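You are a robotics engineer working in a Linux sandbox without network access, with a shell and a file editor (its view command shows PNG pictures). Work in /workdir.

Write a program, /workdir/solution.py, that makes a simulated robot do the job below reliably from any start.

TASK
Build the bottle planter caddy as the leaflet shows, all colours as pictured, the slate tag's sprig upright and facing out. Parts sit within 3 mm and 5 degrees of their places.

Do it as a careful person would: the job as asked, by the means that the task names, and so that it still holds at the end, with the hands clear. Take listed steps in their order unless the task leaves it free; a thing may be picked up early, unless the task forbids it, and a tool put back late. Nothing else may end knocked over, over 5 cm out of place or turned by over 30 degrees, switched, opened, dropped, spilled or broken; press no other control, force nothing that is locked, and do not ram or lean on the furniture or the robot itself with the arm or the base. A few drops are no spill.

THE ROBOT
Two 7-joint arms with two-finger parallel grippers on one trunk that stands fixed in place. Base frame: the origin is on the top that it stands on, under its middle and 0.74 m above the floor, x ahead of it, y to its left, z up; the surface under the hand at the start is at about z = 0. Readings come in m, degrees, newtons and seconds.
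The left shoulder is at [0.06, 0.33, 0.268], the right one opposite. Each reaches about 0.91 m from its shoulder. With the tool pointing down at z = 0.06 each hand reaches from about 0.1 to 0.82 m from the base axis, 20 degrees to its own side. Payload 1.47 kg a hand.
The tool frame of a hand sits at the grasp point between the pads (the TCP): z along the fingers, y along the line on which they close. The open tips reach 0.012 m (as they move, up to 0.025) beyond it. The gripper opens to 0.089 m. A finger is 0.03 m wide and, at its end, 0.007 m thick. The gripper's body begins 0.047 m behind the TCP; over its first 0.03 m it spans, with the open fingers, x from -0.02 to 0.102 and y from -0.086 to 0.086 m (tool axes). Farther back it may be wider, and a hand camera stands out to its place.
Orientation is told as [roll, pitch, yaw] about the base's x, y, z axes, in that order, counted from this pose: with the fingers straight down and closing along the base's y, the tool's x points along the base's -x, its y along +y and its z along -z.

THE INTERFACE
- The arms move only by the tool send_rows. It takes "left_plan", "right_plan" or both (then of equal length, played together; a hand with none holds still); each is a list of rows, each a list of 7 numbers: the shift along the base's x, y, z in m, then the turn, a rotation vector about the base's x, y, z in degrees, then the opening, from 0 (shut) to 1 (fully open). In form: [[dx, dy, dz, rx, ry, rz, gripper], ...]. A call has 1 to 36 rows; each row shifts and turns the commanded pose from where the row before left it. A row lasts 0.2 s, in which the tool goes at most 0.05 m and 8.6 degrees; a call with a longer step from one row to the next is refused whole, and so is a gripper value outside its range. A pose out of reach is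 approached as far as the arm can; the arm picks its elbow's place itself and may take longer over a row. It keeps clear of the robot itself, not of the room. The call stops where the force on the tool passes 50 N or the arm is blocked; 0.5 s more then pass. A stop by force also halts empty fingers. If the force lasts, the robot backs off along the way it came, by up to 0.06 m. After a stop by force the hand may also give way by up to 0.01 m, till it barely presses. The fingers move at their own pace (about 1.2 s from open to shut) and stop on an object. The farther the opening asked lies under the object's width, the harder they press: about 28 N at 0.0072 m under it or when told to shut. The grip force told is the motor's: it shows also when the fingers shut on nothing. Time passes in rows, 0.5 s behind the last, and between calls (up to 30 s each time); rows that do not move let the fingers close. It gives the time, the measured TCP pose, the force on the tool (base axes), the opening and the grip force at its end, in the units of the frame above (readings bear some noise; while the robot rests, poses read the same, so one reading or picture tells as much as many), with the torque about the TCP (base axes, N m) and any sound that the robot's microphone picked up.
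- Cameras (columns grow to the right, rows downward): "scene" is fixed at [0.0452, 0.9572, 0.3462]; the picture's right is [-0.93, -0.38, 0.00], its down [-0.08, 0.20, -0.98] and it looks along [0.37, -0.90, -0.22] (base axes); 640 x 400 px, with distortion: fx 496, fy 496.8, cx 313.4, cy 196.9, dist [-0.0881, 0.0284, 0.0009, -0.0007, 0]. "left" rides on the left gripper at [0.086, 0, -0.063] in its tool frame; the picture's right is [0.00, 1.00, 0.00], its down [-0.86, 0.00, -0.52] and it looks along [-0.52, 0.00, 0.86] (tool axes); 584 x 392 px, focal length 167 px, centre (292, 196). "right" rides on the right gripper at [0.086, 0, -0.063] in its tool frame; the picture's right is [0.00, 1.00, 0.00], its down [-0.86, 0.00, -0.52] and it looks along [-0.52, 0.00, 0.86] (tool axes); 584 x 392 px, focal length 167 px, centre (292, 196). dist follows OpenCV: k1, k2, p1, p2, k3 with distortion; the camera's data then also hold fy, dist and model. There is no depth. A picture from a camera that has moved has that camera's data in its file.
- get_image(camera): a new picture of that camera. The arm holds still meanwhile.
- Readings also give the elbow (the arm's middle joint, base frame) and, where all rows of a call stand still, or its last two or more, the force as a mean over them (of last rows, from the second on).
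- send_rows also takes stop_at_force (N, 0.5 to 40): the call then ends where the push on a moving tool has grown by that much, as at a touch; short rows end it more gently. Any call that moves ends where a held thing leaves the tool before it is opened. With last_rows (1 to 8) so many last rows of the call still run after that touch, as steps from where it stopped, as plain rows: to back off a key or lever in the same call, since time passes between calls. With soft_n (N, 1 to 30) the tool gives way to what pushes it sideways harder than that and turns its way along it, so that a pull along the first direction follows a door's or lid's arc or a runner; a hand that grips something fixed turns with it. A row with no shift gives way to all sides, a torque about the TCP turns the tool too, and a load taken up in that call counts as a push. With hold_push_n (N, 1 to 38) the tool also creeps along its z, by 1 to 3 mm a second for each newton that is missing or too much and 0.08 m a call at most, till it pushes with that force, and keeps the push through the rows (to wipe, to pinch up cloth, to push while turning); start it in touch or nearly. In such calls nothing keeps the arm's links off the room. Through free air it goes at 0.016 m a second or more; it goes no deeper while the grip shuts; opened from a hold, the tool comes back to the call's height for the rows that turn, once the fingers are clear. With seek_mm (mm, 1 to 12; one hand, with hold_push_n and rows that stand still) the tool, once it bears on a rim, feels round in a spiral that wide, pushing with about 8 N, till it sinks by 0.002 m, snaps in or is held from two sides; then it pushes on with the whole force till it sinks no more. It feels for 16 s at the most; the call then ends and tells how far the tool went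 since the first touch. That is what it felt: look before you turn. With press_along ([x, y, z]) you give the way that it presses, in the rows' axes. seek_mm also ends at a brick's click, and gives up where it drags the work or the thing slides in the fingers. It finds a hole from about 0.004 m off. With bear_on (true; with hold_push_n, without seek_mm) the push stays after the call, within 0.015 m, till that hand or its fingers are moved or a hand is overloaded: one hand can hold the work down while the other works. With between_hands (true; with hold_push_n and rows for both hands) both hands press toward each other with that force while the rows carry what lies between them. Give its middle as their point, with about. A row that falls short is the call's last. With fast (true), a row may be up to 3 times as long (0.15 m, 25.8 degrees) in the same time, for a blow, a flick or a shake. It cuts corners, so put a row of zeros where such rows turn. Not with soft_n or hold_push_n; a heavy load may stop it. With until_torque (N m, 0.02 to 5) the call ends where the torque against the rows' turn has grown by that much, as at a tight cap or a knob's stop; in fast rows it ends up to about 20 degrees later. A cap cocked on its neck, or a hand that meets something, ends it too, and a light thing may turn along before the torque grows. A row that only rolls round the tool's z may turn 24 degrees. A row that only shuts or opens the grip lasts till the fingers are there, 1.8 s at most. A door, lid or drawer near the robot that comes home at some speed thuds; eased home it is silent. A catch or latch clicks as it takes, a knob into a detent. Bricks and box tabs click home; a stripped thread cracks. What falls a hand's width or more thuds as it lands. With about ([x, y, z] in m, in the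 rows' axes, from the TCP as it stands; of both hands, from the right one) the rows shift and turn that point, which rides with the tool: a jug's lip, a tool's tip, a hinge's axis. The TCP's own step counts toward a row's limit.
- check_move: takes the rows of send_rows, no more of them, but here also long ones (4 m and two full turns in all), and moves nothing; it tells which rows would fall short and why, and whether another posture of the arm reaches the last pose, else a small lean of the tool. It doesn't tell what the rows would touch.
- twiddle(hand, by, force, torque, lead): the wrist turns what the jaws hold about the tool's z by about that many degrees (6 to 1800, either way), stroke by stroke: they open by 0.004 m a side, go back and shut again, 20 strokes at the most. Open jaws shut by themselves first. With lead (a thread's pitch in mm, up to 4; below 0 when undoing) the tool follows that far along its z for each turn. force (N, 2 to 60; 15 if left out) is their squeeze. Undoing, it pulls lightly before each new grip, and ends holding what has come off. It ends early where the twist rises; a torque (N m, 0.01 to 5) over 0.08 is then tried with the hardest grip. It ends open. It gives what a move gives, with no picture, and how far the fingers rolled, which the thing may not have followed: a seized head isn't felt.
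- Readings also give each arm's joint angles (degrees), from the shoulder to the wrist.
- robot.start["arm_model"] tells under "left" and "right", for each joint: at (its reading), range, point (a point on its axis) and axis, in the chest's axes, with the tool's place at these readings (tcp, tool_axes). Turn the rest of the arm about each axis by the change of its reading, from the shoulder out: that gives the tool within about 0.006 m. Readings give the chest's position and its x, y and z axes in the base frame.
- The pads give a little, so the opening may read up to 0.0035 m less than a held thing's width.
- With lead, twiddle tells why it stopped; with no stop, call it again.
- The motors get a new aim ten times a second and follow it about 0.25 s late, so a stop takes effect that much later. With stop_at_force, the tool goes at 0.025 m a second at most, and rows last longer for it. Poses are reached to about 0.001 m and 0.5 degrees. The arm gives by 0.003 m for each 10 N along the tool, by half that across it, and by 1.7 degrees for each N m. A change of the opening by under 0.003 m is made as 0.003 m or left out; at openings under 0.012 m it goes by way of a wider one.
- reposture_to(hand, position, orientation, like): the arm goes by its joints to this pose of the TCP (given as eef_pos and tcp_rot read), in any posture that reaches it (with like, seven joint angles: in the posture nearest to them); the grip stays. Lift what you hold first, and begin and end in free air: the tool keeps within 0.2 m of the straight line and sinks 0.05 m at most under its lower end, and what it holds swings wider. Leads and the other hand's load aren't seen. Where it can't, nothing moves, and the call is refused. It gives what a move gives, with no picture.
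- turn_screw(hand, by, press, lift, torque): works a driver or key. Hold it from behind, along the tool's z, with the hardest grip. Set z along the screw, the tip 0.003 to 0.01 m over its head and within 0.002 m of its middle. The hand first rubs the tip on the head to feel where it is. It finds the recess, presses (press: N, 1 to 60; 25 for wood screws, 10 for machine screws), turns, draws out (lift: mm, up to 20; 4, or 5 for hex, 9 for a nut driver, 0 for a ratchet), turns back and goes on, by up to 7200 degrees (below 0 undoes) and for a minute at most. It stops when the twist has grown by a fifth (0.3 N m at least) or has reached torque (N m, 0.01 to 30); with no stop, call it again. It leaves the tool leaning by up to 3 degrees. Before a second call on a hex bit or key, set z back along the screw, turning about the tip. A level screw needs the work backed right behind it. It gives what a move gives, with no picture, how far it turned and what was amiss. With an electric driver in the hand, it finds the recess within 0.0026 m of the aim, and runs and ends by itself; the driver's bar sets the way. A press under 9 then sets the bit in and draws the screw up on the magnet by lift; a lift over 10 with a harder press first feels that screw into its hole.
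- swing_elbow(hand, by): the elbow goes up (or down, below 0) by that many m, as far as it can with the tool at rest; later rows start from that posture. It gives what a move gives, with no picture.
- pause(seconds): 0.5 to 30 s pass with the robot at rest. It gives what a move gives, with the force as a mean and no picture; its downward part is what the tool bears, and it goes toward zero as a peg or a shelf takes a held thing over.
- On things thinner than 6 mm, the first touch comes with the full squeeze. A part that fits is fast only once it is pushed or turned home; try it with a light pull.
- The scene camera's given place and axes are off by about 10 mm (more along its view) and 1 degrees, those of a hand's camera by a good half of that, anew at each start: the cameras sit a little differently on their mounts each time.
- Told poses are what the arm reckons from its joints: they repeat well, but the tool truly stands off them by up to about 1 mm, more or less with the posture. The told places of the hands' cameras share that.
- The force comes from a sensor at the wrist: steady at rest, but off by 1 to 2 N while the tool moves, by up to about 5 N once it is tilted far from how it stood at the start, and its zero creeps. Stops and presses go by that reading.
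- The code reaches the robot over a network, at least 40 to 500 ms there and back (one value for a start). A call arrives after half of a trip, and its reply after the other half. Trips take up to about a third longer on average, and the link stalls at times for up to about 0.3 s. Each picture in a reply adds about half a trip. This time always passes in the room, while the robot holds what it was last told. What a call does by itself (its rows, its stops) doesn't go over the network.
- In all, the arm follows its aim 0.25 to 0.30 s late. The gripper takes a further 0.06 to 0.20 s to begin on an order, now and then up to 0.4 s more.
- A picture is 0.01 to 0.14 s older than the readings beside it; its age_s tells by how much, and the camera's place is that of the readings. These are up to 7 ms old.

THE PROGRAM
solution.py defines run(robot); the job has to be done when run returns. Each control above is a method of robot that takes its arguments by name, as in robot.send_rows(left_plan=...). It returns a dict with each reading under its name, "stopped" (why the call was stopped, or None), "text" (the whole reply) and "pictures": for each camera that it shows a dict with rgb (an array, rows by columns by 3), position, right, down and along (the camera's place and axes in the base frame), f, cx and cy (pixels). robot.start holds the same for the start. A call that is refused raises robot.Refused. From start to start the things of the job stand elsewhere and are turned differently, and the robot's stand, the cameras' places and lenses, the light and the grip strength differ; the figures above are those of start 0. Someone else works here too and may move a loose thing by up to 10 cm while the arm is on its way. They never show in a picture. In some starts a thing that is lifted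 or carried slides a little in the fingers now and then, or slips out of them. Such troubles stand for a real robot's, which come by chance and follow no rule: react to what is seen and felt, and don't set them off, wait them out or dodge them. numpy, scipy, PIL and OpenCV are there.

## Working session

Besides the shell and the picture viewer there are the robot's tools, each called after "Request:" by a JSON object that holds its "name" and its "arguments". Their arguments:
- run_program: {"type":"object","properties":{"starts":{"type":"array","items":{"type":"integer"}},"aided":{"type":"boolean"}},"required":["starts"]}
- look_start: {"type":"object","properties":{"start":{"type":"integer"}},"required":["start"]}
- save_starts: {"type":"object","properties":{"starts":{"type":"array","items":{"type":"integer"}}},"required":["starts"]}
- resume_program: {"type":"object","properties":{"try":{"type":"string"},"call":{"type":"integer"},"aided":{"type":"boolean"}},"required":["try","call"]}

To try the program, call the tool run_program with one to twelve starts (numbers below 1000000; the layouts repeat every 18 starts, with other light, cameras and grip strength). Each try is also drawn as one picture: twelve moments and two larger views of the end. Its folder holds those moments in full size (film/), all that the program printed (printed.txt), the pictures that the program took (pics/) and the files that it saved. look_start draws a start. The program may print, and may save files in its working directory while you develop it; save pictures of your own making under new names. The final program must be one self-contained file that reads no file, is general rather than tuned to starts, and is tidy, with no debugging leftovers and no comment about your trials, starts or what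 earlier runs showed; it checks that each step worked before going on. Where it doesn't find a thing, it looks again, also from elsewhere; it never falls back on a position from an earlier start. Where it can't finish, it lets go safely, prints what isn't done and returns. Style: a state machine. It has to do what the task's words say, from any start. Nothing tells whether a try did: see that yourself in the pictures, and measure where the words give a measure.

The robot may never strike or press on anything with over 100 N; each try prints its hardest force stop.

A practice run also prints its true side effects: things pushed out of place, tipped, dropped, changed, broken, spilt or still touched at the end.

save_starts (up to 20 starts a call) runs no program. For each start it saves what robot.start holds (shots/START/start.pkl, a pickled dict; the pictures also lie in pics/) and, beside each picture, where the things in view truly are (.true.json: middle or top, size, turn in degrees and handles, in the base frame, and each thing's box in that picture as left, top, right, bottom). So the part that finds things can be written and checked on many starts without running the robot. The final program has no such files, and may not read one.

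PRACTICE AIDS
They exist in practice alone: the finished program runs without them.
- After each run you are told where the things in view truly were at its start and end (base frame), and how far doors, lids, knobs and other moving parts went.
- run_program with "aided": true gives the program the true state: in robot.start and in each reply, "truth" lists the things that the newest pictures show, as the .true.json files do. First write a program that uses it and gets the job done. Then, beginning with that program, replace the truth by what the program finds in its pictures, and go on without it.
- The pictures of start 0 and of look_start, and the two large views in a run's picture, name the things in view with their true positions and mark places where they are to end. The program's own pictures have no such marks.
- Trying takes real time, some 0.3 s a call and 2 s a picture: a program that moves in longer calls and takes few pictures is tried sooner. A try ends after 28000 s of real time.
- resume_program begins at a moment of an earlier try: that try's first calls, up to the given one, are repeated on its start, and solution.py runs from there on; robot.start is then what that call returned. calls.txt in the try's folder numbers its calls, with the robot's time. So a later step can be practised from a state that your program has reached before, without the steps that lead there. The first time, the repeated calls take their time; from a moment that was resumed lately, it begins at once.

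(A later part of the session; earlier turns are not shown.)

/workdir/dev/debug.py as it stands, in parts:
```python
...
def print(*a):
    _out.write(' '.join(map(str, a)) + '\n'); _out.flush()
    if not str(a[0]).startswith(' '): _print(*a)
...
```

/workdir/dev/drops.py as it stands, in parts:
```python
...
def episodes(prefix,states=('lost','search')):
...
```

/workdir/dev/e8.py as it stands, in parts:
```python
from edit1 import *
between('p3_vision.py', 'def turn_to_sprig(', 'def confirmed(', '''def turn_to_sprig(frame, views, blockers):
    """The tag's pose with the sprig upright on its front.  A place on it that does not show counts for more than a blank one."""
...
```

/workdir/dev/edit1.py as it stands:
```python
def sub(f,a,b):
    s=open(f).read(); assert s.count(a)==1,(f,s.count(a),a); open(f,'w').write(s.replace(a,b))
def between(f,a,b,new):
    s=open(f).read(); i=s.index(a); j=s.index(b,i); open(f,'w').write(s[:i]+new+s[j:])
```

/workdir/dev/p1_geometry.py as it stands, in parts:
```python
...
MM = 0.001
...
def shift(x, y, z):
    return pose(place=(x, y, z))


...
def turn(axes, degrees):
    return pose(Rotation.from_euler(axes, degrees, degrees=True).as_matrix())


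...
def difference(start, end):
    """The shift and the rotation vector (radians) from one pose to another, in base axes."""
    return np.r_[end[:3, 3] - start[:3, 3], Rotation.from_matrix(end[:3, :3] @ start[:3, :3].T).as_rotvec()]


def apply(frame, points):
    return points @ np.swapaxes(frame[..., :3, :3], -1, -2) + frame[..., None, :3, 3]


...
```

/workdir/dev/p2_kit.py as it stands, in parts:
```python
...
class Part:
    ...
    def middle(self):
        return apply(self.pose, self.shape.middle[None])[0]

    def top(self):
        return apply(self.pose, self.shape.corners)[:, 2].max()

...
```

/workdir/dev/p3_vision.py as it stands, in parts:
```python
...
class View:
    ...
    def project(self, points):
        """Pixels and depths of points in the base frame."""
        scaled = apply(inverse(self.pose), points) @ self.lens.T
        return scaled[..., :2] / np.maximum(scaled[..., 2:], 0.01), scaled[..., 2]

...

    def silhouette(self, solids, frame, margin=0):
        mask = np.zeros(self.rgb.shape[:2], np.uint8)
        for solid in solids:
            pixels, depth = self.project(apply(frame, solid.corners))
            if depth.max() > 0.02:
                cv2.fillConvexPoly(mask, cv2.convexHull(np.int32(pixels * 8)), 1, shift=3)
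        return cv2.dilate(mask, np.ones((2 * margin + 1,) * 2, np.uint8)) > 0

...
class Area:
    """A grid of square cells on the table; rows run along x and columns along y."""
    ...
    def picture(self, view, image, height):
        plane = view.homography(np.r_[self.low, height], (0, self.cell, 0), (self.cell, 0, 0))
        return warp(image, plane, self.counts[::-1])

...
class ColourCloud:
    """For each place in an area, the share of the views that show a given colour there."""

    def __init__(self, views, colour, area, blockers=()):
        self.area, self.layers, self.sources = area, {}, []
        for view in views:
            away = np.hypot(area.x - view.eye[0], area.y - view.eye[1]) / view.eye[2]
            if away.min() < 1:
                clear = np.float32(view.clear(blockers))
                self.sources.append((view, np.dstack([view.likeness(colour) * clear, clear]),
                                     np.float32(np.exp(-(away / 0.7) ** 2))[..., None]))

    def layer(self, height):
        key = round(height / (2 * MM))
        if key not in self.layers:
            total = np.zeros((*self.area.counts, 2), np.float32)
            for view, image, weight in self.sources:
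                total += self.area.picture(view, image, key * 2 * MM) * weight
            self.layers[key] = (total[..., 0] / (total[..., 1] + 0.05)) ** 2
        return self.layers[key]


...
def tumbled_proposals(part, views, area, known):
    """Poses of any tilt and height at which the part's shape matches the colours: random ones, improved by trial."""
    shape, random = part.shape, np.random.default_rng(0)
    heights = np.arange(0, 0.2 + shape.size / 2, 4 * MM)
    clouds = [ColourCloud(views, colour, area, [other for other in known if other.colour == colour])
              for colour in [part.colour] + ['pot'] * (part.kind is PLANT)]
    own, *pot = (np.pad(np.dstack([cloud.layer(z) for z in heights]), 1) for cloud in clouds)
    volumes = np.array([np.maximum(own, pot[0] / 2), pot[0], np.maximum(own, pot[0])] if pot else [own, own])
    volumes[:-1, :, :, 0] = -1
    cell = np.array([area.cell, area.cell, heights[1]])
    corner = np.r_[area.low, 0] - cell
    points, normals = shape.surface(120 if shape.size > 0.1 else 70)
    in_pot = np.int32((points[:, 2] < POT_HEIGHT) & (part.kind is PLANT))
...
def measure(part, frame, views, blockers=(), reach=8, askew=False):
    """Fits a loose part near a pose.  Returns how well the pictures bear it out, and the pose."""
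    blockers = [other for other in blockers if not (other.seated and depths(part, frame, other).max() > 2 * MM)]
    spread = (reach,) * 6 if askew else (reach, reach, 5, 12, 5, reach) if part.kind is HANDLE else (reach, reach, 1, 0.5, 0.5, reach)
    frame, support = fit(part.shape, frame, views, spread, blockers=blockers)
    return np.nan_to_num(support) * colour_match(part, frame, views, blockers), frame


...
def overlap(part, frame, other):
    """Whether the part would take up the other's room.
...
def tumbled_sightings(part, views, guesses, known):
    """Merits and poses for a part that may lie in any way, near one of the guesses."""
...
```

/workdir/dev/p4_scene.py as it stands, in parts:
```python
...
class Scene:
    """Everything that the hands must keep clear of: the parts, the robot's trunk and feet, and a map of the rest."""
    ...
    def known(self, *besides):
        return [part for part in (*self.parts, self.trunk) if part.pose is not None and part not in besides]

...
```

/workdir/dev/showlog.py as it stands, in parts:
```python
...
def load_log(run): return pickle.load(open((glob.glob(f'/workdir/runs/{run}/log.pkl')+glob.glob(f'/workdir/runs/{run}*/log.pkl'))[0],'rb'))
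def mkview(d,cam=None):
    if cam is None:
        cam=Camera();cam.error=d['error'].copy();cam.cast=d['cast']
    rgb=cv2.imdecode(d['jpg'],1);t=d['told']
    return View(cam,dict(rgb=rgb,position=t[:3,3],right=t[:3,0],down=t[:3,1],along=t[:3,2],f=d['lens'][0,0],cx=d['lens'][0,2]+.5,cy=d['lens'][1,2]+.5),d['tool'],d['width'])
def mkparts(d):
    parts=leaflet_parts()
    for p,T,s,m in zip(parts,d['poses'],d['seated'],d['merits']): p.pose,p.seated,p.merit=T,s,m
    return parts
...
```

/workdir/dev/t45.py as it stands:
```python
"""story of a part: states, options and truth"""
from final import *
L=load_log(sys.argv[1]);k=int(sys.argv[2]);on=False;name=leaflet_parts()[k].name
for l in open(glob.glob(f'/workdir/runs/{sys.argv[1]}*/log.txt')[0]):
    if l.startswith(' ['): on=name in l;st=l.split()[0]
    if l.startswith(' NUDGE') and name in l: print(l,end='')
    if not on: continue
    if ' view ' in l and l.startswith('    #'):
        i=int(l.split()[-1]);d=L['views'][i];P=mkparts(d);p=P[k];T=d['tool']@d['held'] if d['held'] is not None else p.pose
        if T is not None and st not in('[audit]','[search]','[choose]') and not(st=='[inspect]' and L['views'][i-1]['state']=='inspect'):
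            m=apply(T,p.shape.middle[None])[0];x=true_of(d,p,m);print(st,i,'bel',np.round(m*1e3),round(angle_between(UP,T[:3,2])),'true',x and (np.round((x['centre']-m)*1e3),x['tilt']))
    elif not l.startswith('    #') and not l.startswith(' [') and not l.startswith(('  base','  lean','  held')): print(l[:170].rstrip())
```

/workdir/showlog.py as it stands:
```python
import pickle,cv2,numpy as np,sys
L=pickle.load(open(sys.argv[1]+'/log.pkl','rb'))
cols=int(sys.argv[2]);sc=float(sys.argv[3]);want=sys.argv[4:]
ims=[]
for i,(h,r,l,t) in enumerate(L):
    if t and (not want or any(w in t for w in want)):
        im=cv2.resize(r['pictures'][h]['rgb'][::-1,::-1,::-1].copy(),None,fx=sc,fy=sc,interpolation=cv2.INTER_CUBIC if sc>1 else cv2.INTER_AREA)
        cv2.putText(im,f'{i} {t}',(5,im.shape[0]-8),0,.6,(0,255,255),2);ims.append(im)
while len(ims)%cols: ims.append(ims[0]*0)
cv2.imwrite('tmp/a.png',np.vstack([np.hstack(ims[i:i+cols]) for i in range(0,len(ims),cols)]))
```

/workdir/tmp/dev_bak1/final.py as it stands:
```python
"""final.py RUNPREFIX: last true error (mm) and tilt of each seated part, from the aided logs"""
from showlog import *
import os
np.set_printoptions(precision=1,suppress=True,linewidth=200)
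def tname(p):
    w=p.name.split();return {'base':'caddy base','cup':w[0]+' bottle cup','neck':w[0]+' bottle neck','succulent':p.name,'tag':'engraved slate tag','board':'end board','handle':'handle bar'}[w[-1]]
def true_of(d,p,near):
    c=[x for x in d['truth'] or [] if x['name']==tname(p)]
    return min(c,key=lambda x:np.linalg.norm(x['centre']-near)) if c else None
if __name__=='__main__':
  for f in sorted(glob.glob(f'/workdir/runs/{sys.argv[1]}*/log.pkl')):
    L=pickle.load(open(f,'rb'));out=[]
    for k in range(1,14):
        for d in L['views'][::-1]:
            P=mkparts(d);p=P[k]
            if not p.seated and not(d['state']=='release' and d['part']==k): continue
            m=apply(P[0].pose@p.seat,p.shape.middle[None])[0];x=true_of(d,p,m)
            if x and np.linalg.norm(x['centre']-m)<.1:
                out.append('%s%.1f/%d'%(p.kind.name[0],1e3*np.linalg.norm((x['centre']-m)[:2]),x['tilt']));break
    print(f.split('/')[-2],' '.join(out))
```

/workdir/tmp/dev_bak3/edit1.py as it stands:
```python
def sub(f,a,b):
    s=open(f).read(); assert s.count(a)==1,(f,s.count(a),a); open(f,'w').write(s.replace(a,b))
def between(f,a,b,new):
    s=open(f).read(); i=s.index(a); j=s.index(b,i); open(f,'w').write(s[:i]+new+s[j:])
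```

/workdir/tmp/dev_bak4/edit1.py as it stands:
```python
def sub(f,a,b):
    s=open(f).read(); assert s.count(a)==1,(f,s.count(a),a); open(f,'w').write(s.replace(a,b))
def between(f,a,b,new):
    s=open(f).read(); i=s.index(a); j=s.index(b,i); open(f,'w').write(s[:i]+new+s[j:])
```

View /workdir/runs/037_start92/film.png

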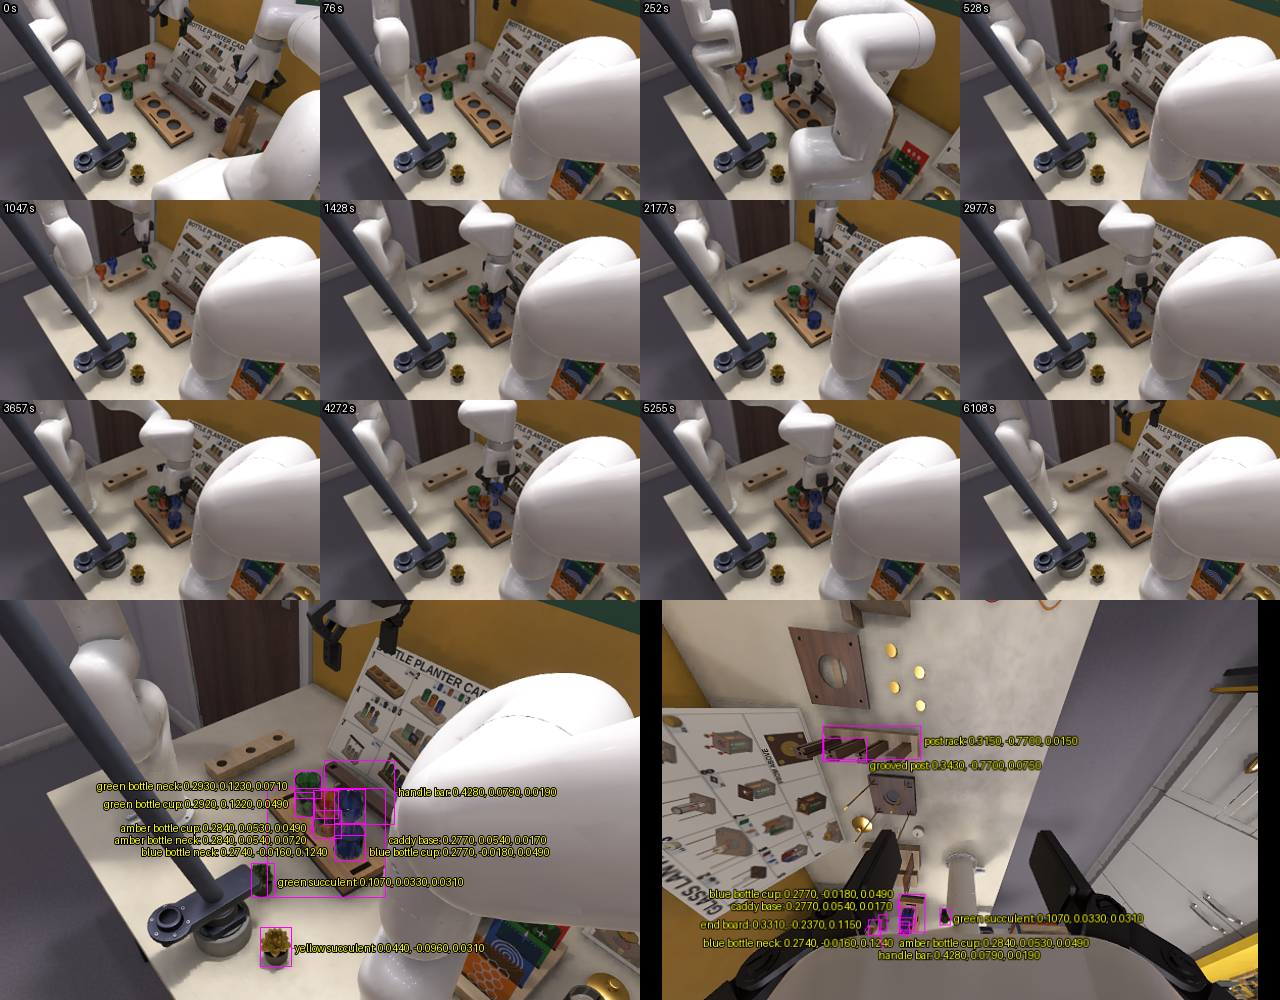

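```bash
cd /workdir/dev; python3 t45.py 037_start83 10 | cut -c1-220 | head -70; grep -n "passed its limit\|out of reach" ../runs/037_start83/log.txt | cut -c1-200
```

```text
  option left 6.6 open 0.076 [[575.0, -67.0, 65.0, 67.0, 23.0, -10.0], [297.0, -48.0, 67.0, 48.0, 18.0, -17.0]]
[approach] 149 bel [ 294. -201.   37.] 0 true (array([1., 1., 0.]), 0)
  seen slate tag 0.51 0.46 [ 1.7  1.1 -0.6]
[grip] 150 bel [ 296. -200.   36.] 0 true (array([-1.,  1.,  1.]), 0)
    !! ['heard: thud']
 DROP slate tag [0.258, 0.108, 0.195]
slate tag: it has left the fingers
  relocate slate tag 0.46 [(0.21, [367, 69, 25], 0, False), (0.23, [586, 1, 74], 97, True)]
[inspect] 157 bel [586.   2.  75.] 97 true (array([-307.,  108.,  -21.]), 21)
  relocate slate tag 0.46 [(0.11, [681, 69, 39], 0, False), (0.11, [681, 58, 48], 157, True)]
slate tag: it is not where it seemed to be
  relocate slate tag 0.46 [(0.2, [419, -259, 37], 0, False), (0.41, [516, -345, 207], 86, True)]
[inspect] 169 bel [ 516. -346.  207.] 86 true (array([-237.,  456., -153.]), 21)
  relocate slate tag 0.46 [(0.11, [443, -248, 38], 0, False), (0.17, [469, -327, 18], 173, True)]
slate tag: no grip serves to fetch it and set it down
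  relocate slate tag 0.46 [(0.17, [709, -92, 1], 90, False), (0.16, [355, -499, 20], 138, True)]
[inspect] 181 bel [709. -93.   1.] 90 true (array([-430.,  203.,   53.]), 21)
  relocate slate tag 0.46 [(0.11, [710, -166, 0], 90, False), (0.13, [724, -161, 25], 160, True)]
slate tag: no grip serves to fetch it and set it down
  relocate slate tag 0.46 [(0.23, [353, -244, 24], 0, False), (0.37, [500, -536, 177], 87, True)]
[inspect] 193 bel [ 500. -536.  177.] 87 true (array([-221.,  646., -123.]), 21)
  relocate slate tag 0.46 [(0.09, [400, -601, 25], 0, False), (0.1, [398, -602, 22], 3, True)]
  option right 18.9 open 0.012 [[428.0, -38.0, 33.0, 127.0, -33.0, -26.0], [348.0, 43.0, 41.0, 137.0, 31.0, 33.0]]
slate tag: the right hand did not arrive (stopped in row 2 (right hand): the force on the tool passed its limit at 50 N (the readings are from after the stop); the comman
  option right 28.5 open 0.012 [[428.0, -38.0, 33.0, 127.0, -33.0, -26.0], [348.0, 43.0, 41.0, 137.0, 31.0, 33.0]]
[approach] 199 bel [ 399. -602.   22.] 177 true (array([-120.,  712.,   32.]), 21)
  seen slate tag 0.21 0.46 [ 0.1 -0.6  0.1]
slate tag: the right hand did not arrive (out of reach)
  option right 38.0 open 0.012 [[429.0, -38.0, 33.0, 127.0, -33.0, -26.0], [348.0, 43.0, 41.0, 137.0, 31.0, 33.0]]
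slate tag: the right hand did not arrive (stopped in row 1 (right hand): the force on the tool passed its limit at 50 N (the readings are from after the stop); the comman
  option right 38.8 open 0.012 [[442.0, -40.0, 32.0, 310.0, 38.0, 29.0], [333.0, 46.0, 41.0, 314.0, -32.0, -31.0]]
[approach] 200 bel [ 399. -603.   22.] 177 true (array([-120.,  713.,   32.]), 21)
  seen slate tag -0.03 0.46 [-0.9  0.7 -0.2]
slate tag: it is not where it was
  relocate slate tag 0.46 [(0.12, [422, -863, 2], 90, False), (0.25, [322, -927, 18], 127, True)]
[inspect] 207 bel [ 322. -928.   19.] 127 true (array([ -43., 1038.,   35.]), 21)
slate tag: the right hand did not arrive (stopped in row 7 (right hand): the force on the tool passed its limit at 52 N (the readings are from after the stop); the comman
slate tag: no grip serves to fetch it and set it down
Not done: slate tag, left end board, right end board, handle.
sim 1623.7 MB 603 cpu 472 real 1627 views 209
1223:    #970 t1520 r n2 d[  0.2   0.3 -69.3] r[-0.1 -0.4 -0. ] g89 -> p[ 398.  -592.3  123.5] w88.9 F[-0.2 -0.9  0.9] j[-28  -3   3 146 -70  40 123] stopped in row 2 (right hand): the force on the to
1224:slate tag: the right hand did not arrive (stopped in row 2 (right hand): the force on the tool passed its limit at 50 N (the readings are from after the stop); the commanded pose is now the measu
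1242:slate tag: the right hand did not arrive (out of reach)
1255:    #988 t1547 r n1 d[ -0.9  -0.2 -35.2] r[ 0.2 -0.2 -0. ] g89 -> p[ 397.5 -592.2  123.3] w88.9 F[-0.4 -0.4  1.2] j[-28  -3   3 147 -71  39 124] stopped in row 1 (right hand): the force on the to
1256:slate tag: the right hand did not arrive (stopped in row 1 (right hand): the force on the tool passed its limit at 50 N (the readings are from after the stop); the commanded pose is now the measu
1307:    #1027 t1615 r n9 d[ 36.9 -22.6   0.6] r[ 0.3  0.3 60.7] g89 -> p[ 255.6 -974.2  124.5] w86.6 F[-3.3  2.4 -4.4] j[-82  46  12  68  -3  64  55] stopped in row 7 (right hand): the force on the t
1308:slate tag: the right hand did not arrive (stopped in row 7 (right hand): the force on the tool passed its limit at 52 N (the readings are from after the stop); the commanded pose is now the measu
```

View /workdir/runs/037_start83/film.png

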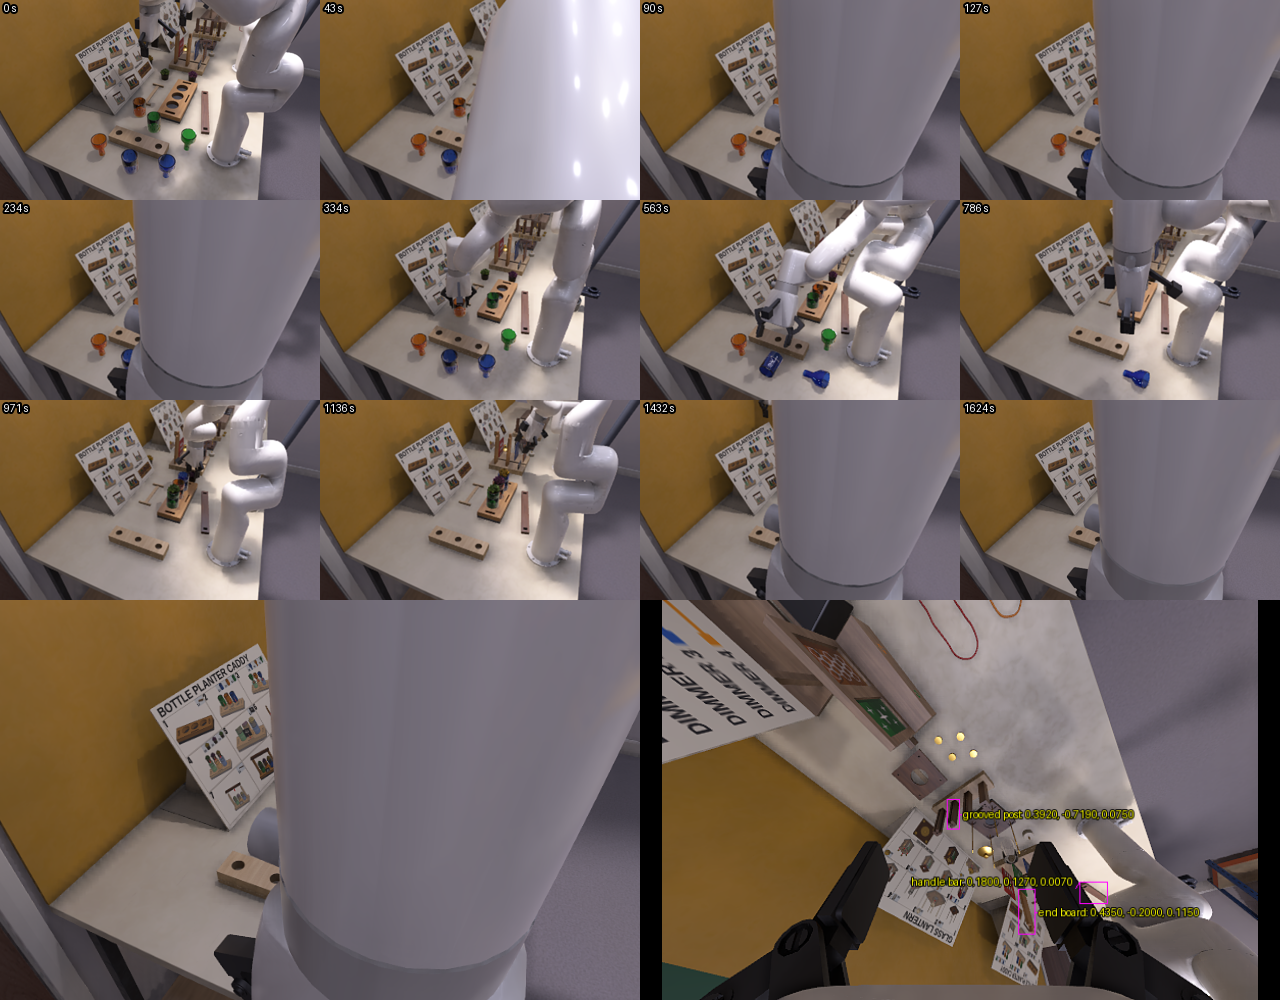

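```bash
cd /workdir/dev; python3 t45.py 037_start85 10 | cut -c1-200 | head -40; echo; python3 t45.py 037_start82 10 | cut -c1-200 | head -40; echo;  python3 t45.py 037_start82 12 | cut -c1-200 | head -12; cat t45.py rl.py
```

```text
  option right 6.4 open 0.076 [[350.0, 44.0, 64.0, 320.0, -6.0, -8.0], [573.0, 70.0, 68.0, 287.0, -10.0, -3.0]]
[approach] 142 bel [313. -86.  36.] 0 true (array([-2., -2.,  1.]), 0)
  seen slate tag 0.56 0.44 [ 0.6 -1.5  0.1]
[grip] 143 bel [313. -87.  36.] 0 true (array([-2.,  0.,  1.]), 0)
    !! ['heard: thud']
 DROP slate tag [0.255, 0.209, 0.195]
slate tag: it has left the fingers
  relocate slate tag 0.44 [(0.2, [419, -122, 2], 90, False), (0.22, [308, 479, 9], 139, True)]
[inspect] 150 bel [309. 480.  10.] 139 true (array([ -43., -270.,   47.]), 25)
  relocate slate tag 0.44 [(0.04, [371, 465, 2], 90, False), (0.24, [259, 444, 169], 76, True)]
slate tag: no grip serves to fetch it and set it down
  relocate slate tag 0.44 [(0.21, [567, 382, 25], 1, False), (0.19, [589, 383, 48], 120, True)]
[inspect] 162 bel [567. 383.  25.] 1 true (array([-301., -173.,   32.]), 25)
  relocate slate tag 0.44 [(0.06, [545, 310, 24], 0, False), (0.15, [656, 347, 138], 134, True)]
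slate tag: no grip serves to fetch it and set it down
  relocate slate tag 0.44 [(0.17, [725, 708, 24], 0, False), (0.29, [379, 306, 51], 31, True)]
[inspect] 173 bel [379. 306.  51.] 31 true (array([-113.,  -96.,    6.]), 25)
  relocate slate tag 0.44 [(0.16, [375, 233, 1], 90, False), (0.38, [358, 251, 206], 101, True)]
  option left 7.0 open 0.066 [[307.0, -13.0, 226.0, 74.0, -23.0, -5.0], [204.0, -54.0, 23.0, 144.0, 0.0, 0.0]]
[approach] 179 bel [359. 251. 207.] 101 true (array([ -93.,  -41., -150.]), 25)
  seen slate tag 0.05 0.44 [0.6 0.9 0.2]
slate tag: it is not where it was
  relocate slate tag 0.44 [(0.2, [374, 200, 3], 90, False), (0.31, [651, 164, 161], 59, True)]
[inspect] 186 bel [652. 164. 161.] 59 true (array([-386.,   46., -104.]), 25)
  relocate slate tag 0.44 [(0.12, [561, 164, 25], 0, False), (0.14, [721, 157, 15], 140, True)]
slate tag: no grip serves to fetch it and set it down
  relocate slate tag 0.44 [(0.24, [379, 209, 37], 0, False), (0.28, [371, 150, 43], 115, True)]
[inspect] 198 bel [372. 150.  43.] 115 true (array([-106.,   60.,   14.]), 25)
  relocate slate tag 0.44 [(0.08, [377, 199, 1], 90, False), (0.15, [362, 73, 195], 65, True)]
  option left 8.6 open 0.066 [[409.0, -39.0, 209.0, 72.0, -29.0, 38.0], [204.0, -54.0, 23.0, 144.0, 0.0, 0.0]]
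[approach] 204 bel [362.  73. 195.] 65 true (array([ -96.,  137., -138.]), 25)
  seen slate tag 0.03 0.44 [0.1 1.5 0.4]
slate tag: it is not where it was
  relocate slate tag 0.44 [(0.15, [354, -185, 37], 0, False), (0.22, [598, 202, 76], 162, True)]
[inspect] 211 bel [599. 203.  77.] 162 true (array([-333.,    7.,  -20.]), 25)
  relocate slate tag 0.44 [(0.07, [548, 281, 23], 0, False), (0.09, [601, 151, 133], 169, True)]
slate tag: no grip serves to fetch it and set it down
  relocate slate tag 0.44 [(0.16, [702, 515, 26], 0, False), (0.24, [445, 467, 20], 85, True)]
[inspect] 223 bel [446. 468.  20.] 85 true (array([-180., -258.,   37.]), 25)
  relocate slate tag 0.44 [(0.03, [507, 540, 2], 90, False), (0.06, [455, 403, 121], 81, True)]

  option right 16.8 open 0.067 [[242.0, 9.0, 67.0, 358.0, -0.0, -5.0], [419.0, 64.0, 68.0, 33.0, 3.0, -4.0]]
[approach] 124 bel [ 300. -293.   38.] 0 true (array([-1., -1., -1.]), 0)
  seen slate tag 0.51 0.47 [-0.1 -0.3 -1.2]
[grip] 125 bel [ 300. -293.   37.] 0 true (array([-1.,  0.,  0.]), 0)
 DROP slate tag [0.298, -0.293, 0.112]
slate tag: it has left the fingers
  relocate slate tag 0.47 [(0.45, [298, -293, 36], 0, False), (0.35, [298, -292, 36], 1, True)]
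[inspect] 132 bel [ 298. -293.   37.] 0 true (array([-0.,  0.,  0.]), 0)
  relocate slate tag 0.47 [(0.46, [298, -292, 37], 0, False), (0.36, [299, -292, 37], 1, True)]
  option right 4.1 open 0.012 [[242.0, 10.0, 69.0, 267.0, -20.0, 1.0], [200.0, 38.0, 56.0, 142.0, 12.0, 16.0]]
[approach] 144 bel [ 299. -293.   38.] 0 true (array([-1., -0., -1.]), 0)
  seen slate tag 0.42 0.47 [-0.4 -0.6 -0.1]
[grip] 145 bel [ 298. -293.   38.] 0 true (array([-0.,  0., -1.]), 1)
[carry] 146 bel [ 212. -207.  136.] 0 true (array([-1., -0., -5.]), 2)
[seat] 147 bel [ 213. -207.   51.] 0 true (array([-1., -0., -4.]), 2)
[seat] 148 bel [ 213. -207.   29.] 0 true (array([-2.,  0., -3.]), 2)
  seated? 4.3 4.1
[inspect] 149 bel [ 213. -207.   25.] 0 true (array([-1., -0.,  0.]), 0)
  relocate slate tag 0.47 [(0.55, [212, -206, 25], 0, False), (0.68, [241, -239, 199], 92, True)]
slate tag: no grip serves to fetch it and set it down
  relocate slate tag 0.47 [(0.59, [211, -206, 24], 0, False), (0.47, [211, -206, 24], 180, True)]
[inspect] 161 bel [ 212. -207.   25.] 0 true (array([ 0., -0.,  0.]), 0)
  relocate slate tag 0.47 [(0.56, [212, -206, 25], 0, False), (0.67, [246, -238, 202], 92, True)]
slate tag: no grip serves to fetch it and set it down
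  relocate slate tag 0.47 [(0.61, [211, -206, 24], 0, False), (0.48, [211, -206, 24], 1, True)]
[inspect] 173 bel [ 212. -207.   25.] 0 true (array([ 0., -0.,  0.]), 0)
  relocate slate tag 0.47 [(0.54, [212, -206, 25], 0, False), (0.44, [212, -206, 25], 0, True)]
  option right 2.8 open 0.076 [[203.0, 41.0, 54.0, 228.0, -11.0, 10.0], [411.0, 64.0, 68.0, 34.0, 8.0, -12.0]]
[approach] 185 bel [ 212. -207.   25.] 0 true (array([-0., -0., -0.]), 0)
  seen slate tag 0.58 0.47 [-0.4 -1.4 -0.6]
[grip] 186 bel [ 212. -208.   24.] 1 true (array([0., 1., 1.]), 0)
[carry] 187 bel [241.  49. 166.] 0 true (array([ 1., -2., -0.]), 1)
[seat] 188 bel [241.  50.  65.] 0 true (array([ 1., -2., -0.]), 1)
[seat] 189 bel [242.  50.  40.] 0 true (array([ 0., -1., -1.]), 0)
  seated? 0.9 -0.5
[verify] 190 bel [242.  50.  40.] 0 true (array([ 0., -1., -1.]), 0)
  check slate tag 1 0.7 0.95 0.55

  option right 0.1 open 0.028 [[312.0, 8.0, 187.0, 88.0, -0.0, 0.0], [526.0, 56.0, 190.0, 42.0, -0.0, 0.0]]
[approach] 197 bel [ 369. -285.  115.] 0 true (array([-1., -0., -0.]), 0)
  seen right end board 0.61 0.49 [-0.3  0.2 -0.2]
[grip] 198 bel [ 369. -284.  115.] 0 true (array([-1., -1.,  0.]), 0)
    !! ['heard: thud']
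 DROP right end board [0.357, 0.104, 0.327]
right end board: it has left the fingers
  relocate right end board 0.49 [(0.34, [501, -32, 8], 90, False), (0.43, [498, -32, 14], 89, True)]
[inspect] 205 bel [499. -32.  14.] 89 true (array([ 1., -1.,  1.]), 89)
  relocate right end board 0.49 [(0.24, [503, -32, 5], 90, False), (0.45, [499, -32, 13], 89, True)]
right end board: no grip serves to fetch it and set it down
  relocate right end board 0.49 [(0.29, [503, -32, 8], 90, False), (0.47, [500, -32, 14], 89, True)]
"""story of a part: states, options and truth"""
from final import *
L=load_log(sys.argv[1]);k=int(sys.argv[2]);on=False;name=leaflet_parts()[k].name
for l in open(glob.glob(f'/workdir/runs/{sys.argv[1]}*/log.txt')[0]):
    if l.startswith(' ['): on=name in l;st=l.split()[0]
    if l.startswith(' NUDGE') and name in l: print(l,end='')
    if not on: continue
    if ' view ' in l and l.startswith('    #'):
        i=int(l.split()[-1]);d=L['views'][i];P=mkparts(d);p=P[k];T=d['tool']@d['held'] if d['held'] is not None else p.pose
        if T is not None and st not in('[audit]','[search]','[choose]') and not(st=='[inspect]' and L['views'][i-1]['state']=='inspect'):
            m=apply(T,p.shape.middle[None])[0];x=true_of(d,p,m);print(st,i,'bel',np.round(m*1e3),round(angle_between(UP,T[:3,2])),'true',x and (np.round((x['centre']-m)*1e3),x['tilt']))
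    elif not l.startswith('    #') and not l.startswith(' [') and not l.startswith(('  base','  lean','  held')): print(l[:170].rstrip())
"""offline relocate on logged episodes: rl.py PREFIX state [indices]"""
from drops import *
import time
for n,(run,L,idx,k,P,x) in enumerate(episodes(sys.argv[1],(sys.argv[2],))):
    if len(sys.argv)>3 and str(n) not in sys.argv[3:]: continue
    p=P[k];p.fallen=True;V=[mkview(L['views'][i]) for i in idx];sc=Scene(P,[])
    if x is None: continue
    print(n,run,idx[0],p.name,'true',np.int32(np.array(x['centre'])*1e3).tolist(),x['tilt'],end=' ')
    c,r=(p.middle()[:2],p.shape.size+.06) if sys.argv[2]=='inspect' else (np.mean([v.tool[:2,3] for v in V],0),.4)
    t0=time.time();relocate(p,V,Area(c-r,c+r),sc.known(p))
    if p.pose is None or np.linalg.norm(p.middle()-x['centre'])>.005: print('   ^^^ BAD')
```

```bash
cd /workdir/dev; cat drops.py showlog.py; python3 showlog.py 037_start83 3 0.75 151 152 153 154 155 156; python3 - <<'EOF'
from final import *
for run,i in(('037_start83',153),('037_start85',146)):
    L=load_log(run);d=L['views'][i];print([x for x in d['truth'] if 'tag' in x['name']])
EOF
```

```text
"""the lost episodes of the drop runs"""
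from final import *
import itertools
def episodes(prefix,states=('lost','search')):
    for f in sorted(glob.glob(f'/workdir/runs/{prefix}*/log.pkl')):
        L=pickle.load(open(f,'rb'));V=L['views']
        for (st,k),g in itertools.groupby(range(len(V)),lambda i:(V[i]['state'],V[i]['part'])):
            if st in states:
                idx=list(g);P=mkparts(V[idx[0]]);p=P[k];c=[x for i in idx for x in V[i]['truth'] or [] if x['name']==tname(p)]
                if p.kind is BOARD:
                    other=[q for q in P if q.kind is BOARD and q.pose is not None]
                    c=[x for x in c if not any(np.linalg.norm(x['centre']-q.middle())<.01 for q in other)]
                    if len(other)==0 and c: c=[min(c,key=lambda x:np.linalg.norm(x['centre'][:2]-V[idx[0]]['tool'][:2,3]))]
                yield f.split('/')[-2],L,idx,k,P,(c[-1] if c else None)
if __name__=='__main__':
    for n,(run,L,idx,k,P,x) in enumerate(episodes(sys.argv[1])):
        t=L['views'][idx[0]]['tool'][:3,3]
        if x is None: print(n,run[9:],P[k].name,'unseen');continue
        b=apply(inverse(P[0].pose),np.array([x['centre']]))[0]
        print(n,run[9:],idx[0],P[k].name,'z',round(x['centre'][2]*1e3),'tilt',x['tilt'],'away',round(np.linalg.norm(x['centre'][:2]-t[:2])*1e3),'ONBASE' if abs(b[0])<.16 and abs(b[1])<.07 else '')
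"""showlog.py RUN cols scale idx... : montage of logged views with the believed poses drawn"""
import sys,pickle,cv2,numpy as np,glob
exec(''.join(open(f).read() for f in sorted(glob.glob('/workdir/dev/p[0-9]_*.py'))))
def load_log(run): return pickle.load(open((glob.glob(f'/workdir/runs/{run}/log.pkl')+glob.glob(f'/workdir/runs/{run}*/log.pkl'))[0],'rb'))
def mkview(d,cam=None):
    if cam is None:
        cam=Camera();cam.error=d['error'].copy();cam.cast=d['cast']
    rgb=cv2.imdecode(d['jpg'],1);t=d['told']
    return View(cam,dict(rgb=rgb,position=t[:3,3],right=t[:3,0],down=t[:3,1],along=t[:3,2],f=d['lens'][0,0],cx=d['lens'][0,2]+.5,cy=d['lens'][1,2]+.5),d['tool'],d['width'])
def mkparts(d):
    parts=leaflet_parts()
    for p,T,s,m in zip(parts,d['poses'],d['seated'],d['merits']): p.pose,p.seated,p.merit=T,s,m
    return parts
def picture(d,scale,marks=True,v=None,parts=None):
    v=v or mkview(d);im=cv2.resize(np.uint8(255*(v.rgb/255.)**0.75),None,fx=scale,fy=scale,interpolation=cv2.INTER_CUBIC)
    for p in (parts or mkparts(d)) if marks else ():
        if p.pose is None: continue
        s=p.shape.outline(apply(inverse(p.pose),v.eye[None])[0]);px,z=v.project(apply(p.pose,s[:,:3]))
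        for q in (px[z>.02]+.5)*scale-.5: cv2.circle(im,tuple(np.int32(np.rint(q))),0 if scale<1.5 else 1,(0,255,255),-1)
    return im
def montage(ims,cols):
    ims=list(ims)
    while len(ims)%cols: ims.append(ims[0]*0)
    cv2.imwrite('/workdir/tmp/a.png',np.vstack([np.hstack(ims[i:i+cols]) for i in range(0,len(ims),cols)])[...,::-1])
if __name__=='__main__':
    L=load_log(sys.argv[1]);ims=[]
    for a in sys.argv[4:]:
        d=L['views'][int(a.rstrip('n'))];im=picture(d,float(sys.argv[3]),not a.endswith('n'));cv2.putText(im,f"{a} {d['state']}",(4,14),0,.5,(255,0,0),1);ims.append(im)
    montage(ims,int(sys.argv[2]))
[{'name': 'engraved slate tag', 'centre': [0.279, 0.11, 0.054], 'size': [0.06, 0.005, 0.05], 'yaw': -90.0, 'tilt': 21, 'foot_top_z': [0.03, 0.078]}]
[{'name': 'engraved slate tag', 'centre': [0.266, 0.21, 0.057], 'size': [0.06, 0.005, 0.05], 'yaw': -92.0, 'tilt': 25, 'foot_top_z': [0.033, 0.081]}]
```

View /workdir/tmp/a.png

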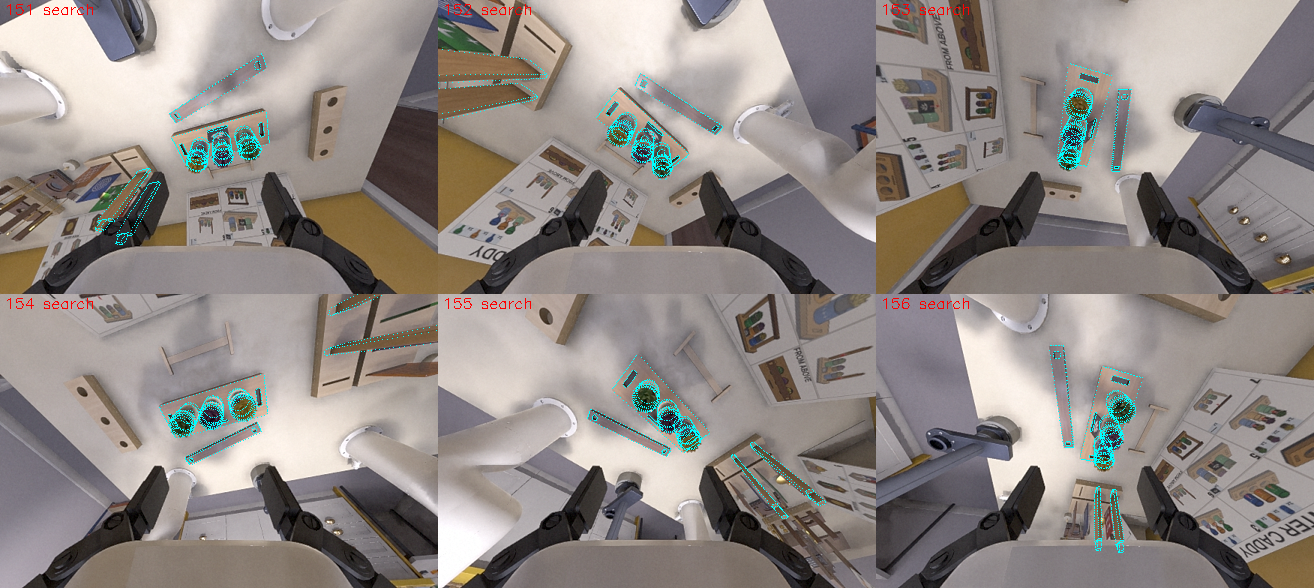

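```bash
cd /workdir/dev; python3 - <<'EOF'
from drops import *
import collections
out=[]
for pre in ('02','03'):
  for run,L,idx,k,P,x in episodes(pre,('search',)):
    if x is None: print(run,idx[0],P[k].name,'unseen');continue
    V=L['views'];last=next((V[i]['poses'][k] for i in range(idx[0],-1,-1) if V[i]['poses'][k] is not None),None)
    c=np.mean([V[i]['tool'][:2,3] for i in idx[:6]],0)
    print(run[4:],idx[0],len(idx),P[k].name.split()[-1],round(x['centre'][2]*1e3),x['tilt'],round(np.linalg.norm(x['centre'][:2]-c)*1e3),end=' | ')
EOF
```

```text
start18 73 6 neck 102 72 10 | start18 117 6 tag 37 0 52 | start18 162 6 handle 19 0 1 | start19 65 6 neck 40 0 41 | start19 84 6 neck 21 73 182 | start19 98 6 neck 71 1 1 | start19 124 6 succulent 111 7 3 | start19 137 6 succulent 111 7 2 | start19 150 6 succulent 111 7 2 | start19 163 6 succulent 111 7 2 | start19 176 6 succulent 111 7 2 | start19 189 6 succulent 111 7 2 | start19 202 6 succulent 111 7 2 | start19 215 6 succulent 111 7 2 | start19 228 6 succulent 111 7 2 | start19 241 6 succulent 111 7 2 | start19 254 6 succulent 111 7 2 | start19 267 6 succulent 111 7 2 | start19 280 6 succulent 111 7 2 | start19 293 6 succulent 111 7 2 | start19 306 6 succulent 111 7 2 | start19 319 6 succulent 111 7 2 | start19 332 6 succulent 111 7 2 | start19 345 6 succulent 111 7 2 | start19 358 6 succulent 111 7 2 | start19 371 6 succulent 111 7 2 | start19 384 6 succulent 111 7 2 | start19 397 6 succulent 111 7 2 | start19 410 6 succulent 111 7 2 | start19 423 6 succulent 111 7 2 | start19 436 6 succulent 111 7 2 | start19 449 6 succulent 111 7 2 | start19 462 6 succulent 111 7 2 | start19 475 6 succulent 111 7 2 | start19 488 6 succulent 111 7 2 | start19 501 6 succulent 111 7 2 | start19 514 6 succulent 111 7 2 | start19 527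 6 succulent 111 7 2 | start19 540 6 succulent 111 7 2 | start19 553 6 succulent 111 7 2 | start19 566 6 succulent 111 7 2 | start19 579 6 succulent 111 7 2 | start20 59 6 cup 59 20 8 | start20 72 6 cup 59 20 213 | start21 59 6 cup 27 90 92 | start21 95 6 neck 21 73 75 | start21 107 6 neck 21 73 34 | start21 119 6 neck 21 73 34 | start21 174 3 succulent 24 81 156 | start21 216 6 succulent 24 81 32 | start23 85 6 neck 74 0 79 | start23 105 6 neck 21 75 203 | start23 117 111 neck 21 75 1 | start22 49 111 cup -60748 104 11218 | start24 83 6 succulent 24 81 137 | start24 125 6 succulent 24 81 130 | start24 156 6 succulent 31 0 56 | start24 182 6 board 114 7 12 | start24 261 6 board 118 32 375 | start24 273 6 board 117 33 216 | start24 285 6 board 117 33 178 | start24 297 6 board 117 33 178 | start24 309 6 board 117 33 179 | start24 321 6 board 117 33 179 | start25 53 6 cup 27 90 70 | start25 65 6 cup 27 90 44 | start25 77 6 cup 27 90 44 | start25 89 6 cup 27 90 44 | start25 101 6 cup 27 90 44 | start25 113 6 cup 27 90 44 | start31 53 6 cup 35 0 9 | start31 73 6 cup 27 90 39 | start31 87 6 cup 27 90 48 | start31 112 6 cup 35 0 16 | start31 131 6 neck 21 73 37 | start31 156 6 neck 21 75 33 | start31 186 6 neck 22 74 15 | start31 230 6 tag 37 0 1 | start34 67 6 neck 21 73 51 | start34 88 6 neck 40 0 84 | start34 132 6 tag 45 19 22 | start34 146 6 tag 3 90 84 | start34 186 6 board 117 0 1 | start20 71 6 neck 40 0 93 | start20 91 6 neck 40 0 14 | start20 111 6 succulent 24 81 267 | start20 120 10 succulent 24 81 53 | start24 46 6 cup 35 0 58 | start24 96 6 succulent 24 81 94 | start24 138 6 succulent 24 81 126 | start24 183 6 board 25 79 57 | start24 203 6 board 14 90 95 | start24 345 6 board 34 106 115 | start24 359 6 board 6 90 29 | start24 470 6 handle 19 0 18 | start25 83 6 succulent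 24 81 35 | start25 96 6 succulent 24 81 1 | start25 109 6 succulent 24 81 1 | start25 156 6 succulent 31 0 26 | start25 176 6 tag 37 0 2 | start25 196 6 board 117 10 17 | start25 216 6 board 131 16 27 | start31 53 6 cup 35 0 6 | start31 73 6 cup 27 90 31 | start31 98 6 cup 27 90 46 | start31 137 6 neck 21 73 82 | start31 163 6 succulent 24 81 76 | start40 42 6 cup 35 0 66 | start40 62 6 cup 27 90 37 | start41 54 6 cup 35 0 153 | start41 68 6 cup 27 90 166 | start41 101 6 cup 27 90 69 | start42 47 6 cup 27 90 191 | start43 53 111 cup -60740 90 11335 | start45 53 6 cup 27 90 134 | start45 90 6 cup 49 0 1 | start45 102 6 cup 49 0 365 | start49 53 6 cup 35 0 69 | start52 73 6 neck 40 0 3 | start54 52 6 cup 35 0 87 | start57 52 6 cup 35 0 52 | start21 46 6 cup 35 0 34 | start21 78 105 neck 40 180 128 | start52 53 6 cup 35 0 6 | start52 67 6 cup 27 90 102 | start52 99 6 neck 21 73 117 | start52 142 6 succulent 31 0 149 | start56 156 6 succulent 112 16 3 | start56 169 6 succulent 112 16 3 | start56 182 6 succulent 112 16 3 | start57 162 4 succulent 31 0 89 | start57 222 3 succulent 24 81 64 | start21 0 6 neck 40 180 129 | start60 43 6 base 17 0 69 | start70 60 6 cup 271 1 50 | start70 77 6 neck 21 73 75 | start70 161 6 board 117 0 435 | start70 190 6 board 117 0 486 | start71 114 6 tag 271 10 47 | start71 135 6 board 264 0 51 | start72 54 6 cup 272 0 51 | start72 73 6 neck 262 0 50 | start73 96 6 succulent 268 1 51 | start73 156 6 tag 272 10 45 | start74 48 6 cup 271 10 47 | start74 83 6 neck 260 0 51 | start75 54 6 cup 272 1 51 | start75 67 6 cup 273 0 51 | start76 85 6 succulent 142 1 38 | start76 122 6 succulent 24 81 123 | start76 182 6 tag 3 90 28 | start76 200 6 tag 3 90 24 | start76 218 6 tag 3 90 24 | start76 236 6 tag 3 90 24 | start76 248 6 tag 3 90 24 | start76 266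 6 tag 3 90 24 | start77 69 6 cup 35 0 2 | start77 119 6 succulent 24 81 173 | start77 195 6 tag 37 0 22 | start78 71 6 neck 40 180 128 | start78 126 6 succulent 24 81 83 | start78 169 6 tag 37 0 21 | start78 205 6 board 115 0 10 | start79 47 6 cup 27 90 180 | start79 101 6 cup 35 0 55 | start79 157 6 succulent 31 0 96 | start79 429 6 board 115 0 2 | start79 455 6 handle 19 0 3 | start80 52 6 cup 35 0 64 | start80 72 3 cup 27 90 101 | start80 78 2 cup 35 0 58 | start80 102 6 neck 72 2 3 | start80 134 6 succulent 31 0 15 | start81 77 6 neck 72 3 1 | start81 121 4 succulent 31 0 106 | start81 169 6 handle 207 0 0 | start82 52 6 cup 35 0 65 | start82 126 6 tag 37 0 49 | start82 155 6 tag 25 0 108 | start82 167 6 tag 25 0 108 | start82 199 6 board 15 89 198 | start82 211 6 board 15 89 1 | start82 223 6 board 15 89 1 | start82 235 6 board 15 89 1 | start82 247 6 board 15 89 0 | start82 259 6 board 15 89 1 | start83 59 6 cup 27 90 70 | start83 101 6 neck 21 73 81 | start83 151 6 tag 54 21 8 | start83 163 6 tag 54 21 315 | start83 175 6 tag 54 21 477 | start83 187 6 tag 54 21 452 | start83 201 6 tag 54 21 723 | start84 117 6 tag 37 0 53 | start84 160 6 board 115 0 0 | start85 89 6 succulent 24 81 143 | start85 144 6 tag 57 25 52 | start85 156 6 tag 57 25 268 | start85 167 6 tag 57 25 367 | start85 180 6 tag 57 25 102 | start85 192 6 tag 57 25 354 | start85 205 6 tag 57 25 167 | start85 217 6 tag 57 25 328 | start85 229 6 tag 57 25 314 | start86 63 1 cup 35 0 1 | start86 65 1 cup 35 0 1 | start86 123 6 tag 45 18 53 | start92 59 6 cup 58 18 8 | start92 98 6 neck 21 75 88 | start92 222 6 neck 40 0 25 | start92 334 6 neck 40 0 19 | 
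```

```bash
cd /workdir/dev; cat > t51.py <<'EOF'
from drops import *
import time
for run,i0 in(('037_start83',151),('037_start85',144)):
    L=load_log(run);ds=L['views'][i0:i0+6];V=[mkview(d) for d in ds];P=mkparts(ds[0]);p=P[10];p.fallen=True;sc=Scene(P,[])
    x=[x for d in ds for x in d['truth'] if 'tag' in x['name']][0];K=sc.known(p)
    T=shift(*x['centre'])@turn('z',x['yaw'])@turn('x',-x['tilt'])@shift(*-p.shape.middle)
    m,F=measure(p,T,V,K,askew=True);print(run,'true merit',round(m,2),difference(T,F)*([1e3]*3+[57]*3),[round(measure(p,T,[v],K,2,True)[0],2) for v in V],'overlap',[o.name for o in K if overlap(p,F,o)])
    c=np.array(x['centre'][:2])+.02
    for r in(.4,.15):
        t0=time.time();G=tumbled_proposals(p,V,Area(c-r,c+r),K);print(r,sorted(int(np.linalg.norm(apply(g,p.shape.middle[None])[0]-x['centre'])*1e3) for g in G)[:6],round(time.time()-t0))
        S=tumbled_sightings(p,V,G,K);print('  ',[(round(float(m),2),int(np.linalg.norm(apply(g,p.shape.middle[None])[0]-x['centre'])*1e3)) for m,g in sorted(S,key=merit_of)[::-1][:5]])
EOF
python3 t51.py
```

```text
037_start83 true merit 0.38 [-0.7 -2.1 -1.3 -0.1  0.4 -0.1] [np.float64(0.47), np.float64(0.48), np.float64(0.31), np.float64(-0.0), np.float64(0.37), np.float64(0.37)] overlap []
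0.4 [161, 174, 188, 210, 242, 243] 8
   [(0.27, 319), (0.26, 321), (0.25, 315), (0.25, 259), (0.24, 313)]
0.15 [152, 153, 157, 158, 158, 161] 6
   [(0.12, 214), (0.1, 212), (0.1, 212), (0.1, 215), (0.1, 213)]
037_start85 true merit 0.4 [ 0.1 -0.4 -0.8  0.5 -0.8 -0.3] [np.float64(0.5), np.float64(0.4), np.float64(-0.0), np.float64(0.07), np.float64(0.43), np.float64(0.57)] overlap []
0.4 [128, 135, 163, 198, 199, 263] 9
   [(0.33, 344), (0.32, 354), (0.32, 351), (0.26, 348), (0.25, 274)]
0.15 [129, 130, 130, 146, 167, 168] 6
   [(0.16, 127), (0.15, 126), (0.14, 118), (0.13, 119), (0.13, 122)]
```

```bash
cd /workdir/dev; mkdir -p ../tmp/dev_bak6; cp p*.py ../tmp/dev_bak6/; cat > e9.py <<'EOF'
from edit1 import *
sub('p3_vision.py', '''    def silhouette(self, solids, frame, margin=0):
        mask = np.zeros(self.rgb.shape[:2], np.uint8)
        for solid in solids:
            pixels, depth = self.project(apply(frame, solid.corners))
            if depth.max() > 0.02:
''', '''    def silhouette(self, solids, frame, margin=0, above=-np.inf):
        mask = np.zeros(self.rgb.shape[:2], np.uint8)
        for solid in solids:
            corners = apply(frame, solid.corners)
            pixels, depth = self.project(np.maximum(corners, (-np.inf, -np.inf, above)))
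            if depth.max() > 0.02 and corners[:, 2].max() > above:
''')
sub('p3_vision.py', '''    """For each place in an area, the share of the views that show a given colour there."""

    def __init__(self, views, colour, area, blockers=()):
        self.area, self.layers, self.sources = area, {}, []
''', '''    """For each place in an area, the share of the views that show a given colour there.

    Pixels that show a blocker are left out altogether, those that show a screen only for the places behind it.
    """

    def __init__(self, views, colour, area, blockers=(), screens=()):
        self.area, self.screens, self.layers, self.sources = area, screens, {}, []
''')
sub('p3_vision.py', '''                total += self.area.picture(view, image, key * 2 * MM) * weight
''', '''                hidden = [view.silhouette(part.shape.solids, part.pose, above=height) for part in self.screens if part.top() > height]
                total += self.area.picture(view, image * ~np.any(hidden, axis=0)[..., None], key * 2 * MM) * weight
''')
sub('p3_vision.py', "[other for other in known if other.colour == colour])", "[other for other in known if other.colour == colour], known)")
EOF
python3 e9.py; python3 t51.py
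```

```text
037_start83 true merit 0.38 [-0.7 -2.1 -1.3 -0.1  0.4 -0.1] [np.float64(0.47), np.float64(0.48), np.float64(0.31), np.float64(-0.0), np.float64(0.37), np.float64(0.37)] overlap []
0.4 [92, 93, 115, 117, 125, 135] 7
   [(0.27, 311), (0.25, 246), (0.23, 308), (0.2, 269), (0.19, 321)]
0.15 [15, 91, 105, 106, 110, 118] 8
   [(0.25, 17), (0.24, 14), (0.23, 16), (0.2, 14), (0.19, 16)]
037_start85 true merit 0.4 [ 0.1 -0.4 -0.8  0.5 -0.8 -0.3] [np.float64(0.5), np.float64(0.4), np.float64(-0.0), np.float64(0.07), np.float64(0.43), np.float64(0.57)] overlap []
0.4 [18, 122, 122, 128, 129, 138] 11
   [(0.3, 347), (0.28, 346), (0.26, 347), (0.26, 350), (0.24, 136)]
0.15 [11, 14, 16, 18, 112, 123] 6
   [(0.25, 16), (0.24, 16), (0.23, 15), (0.22, 14), (0.19, 16)]
```

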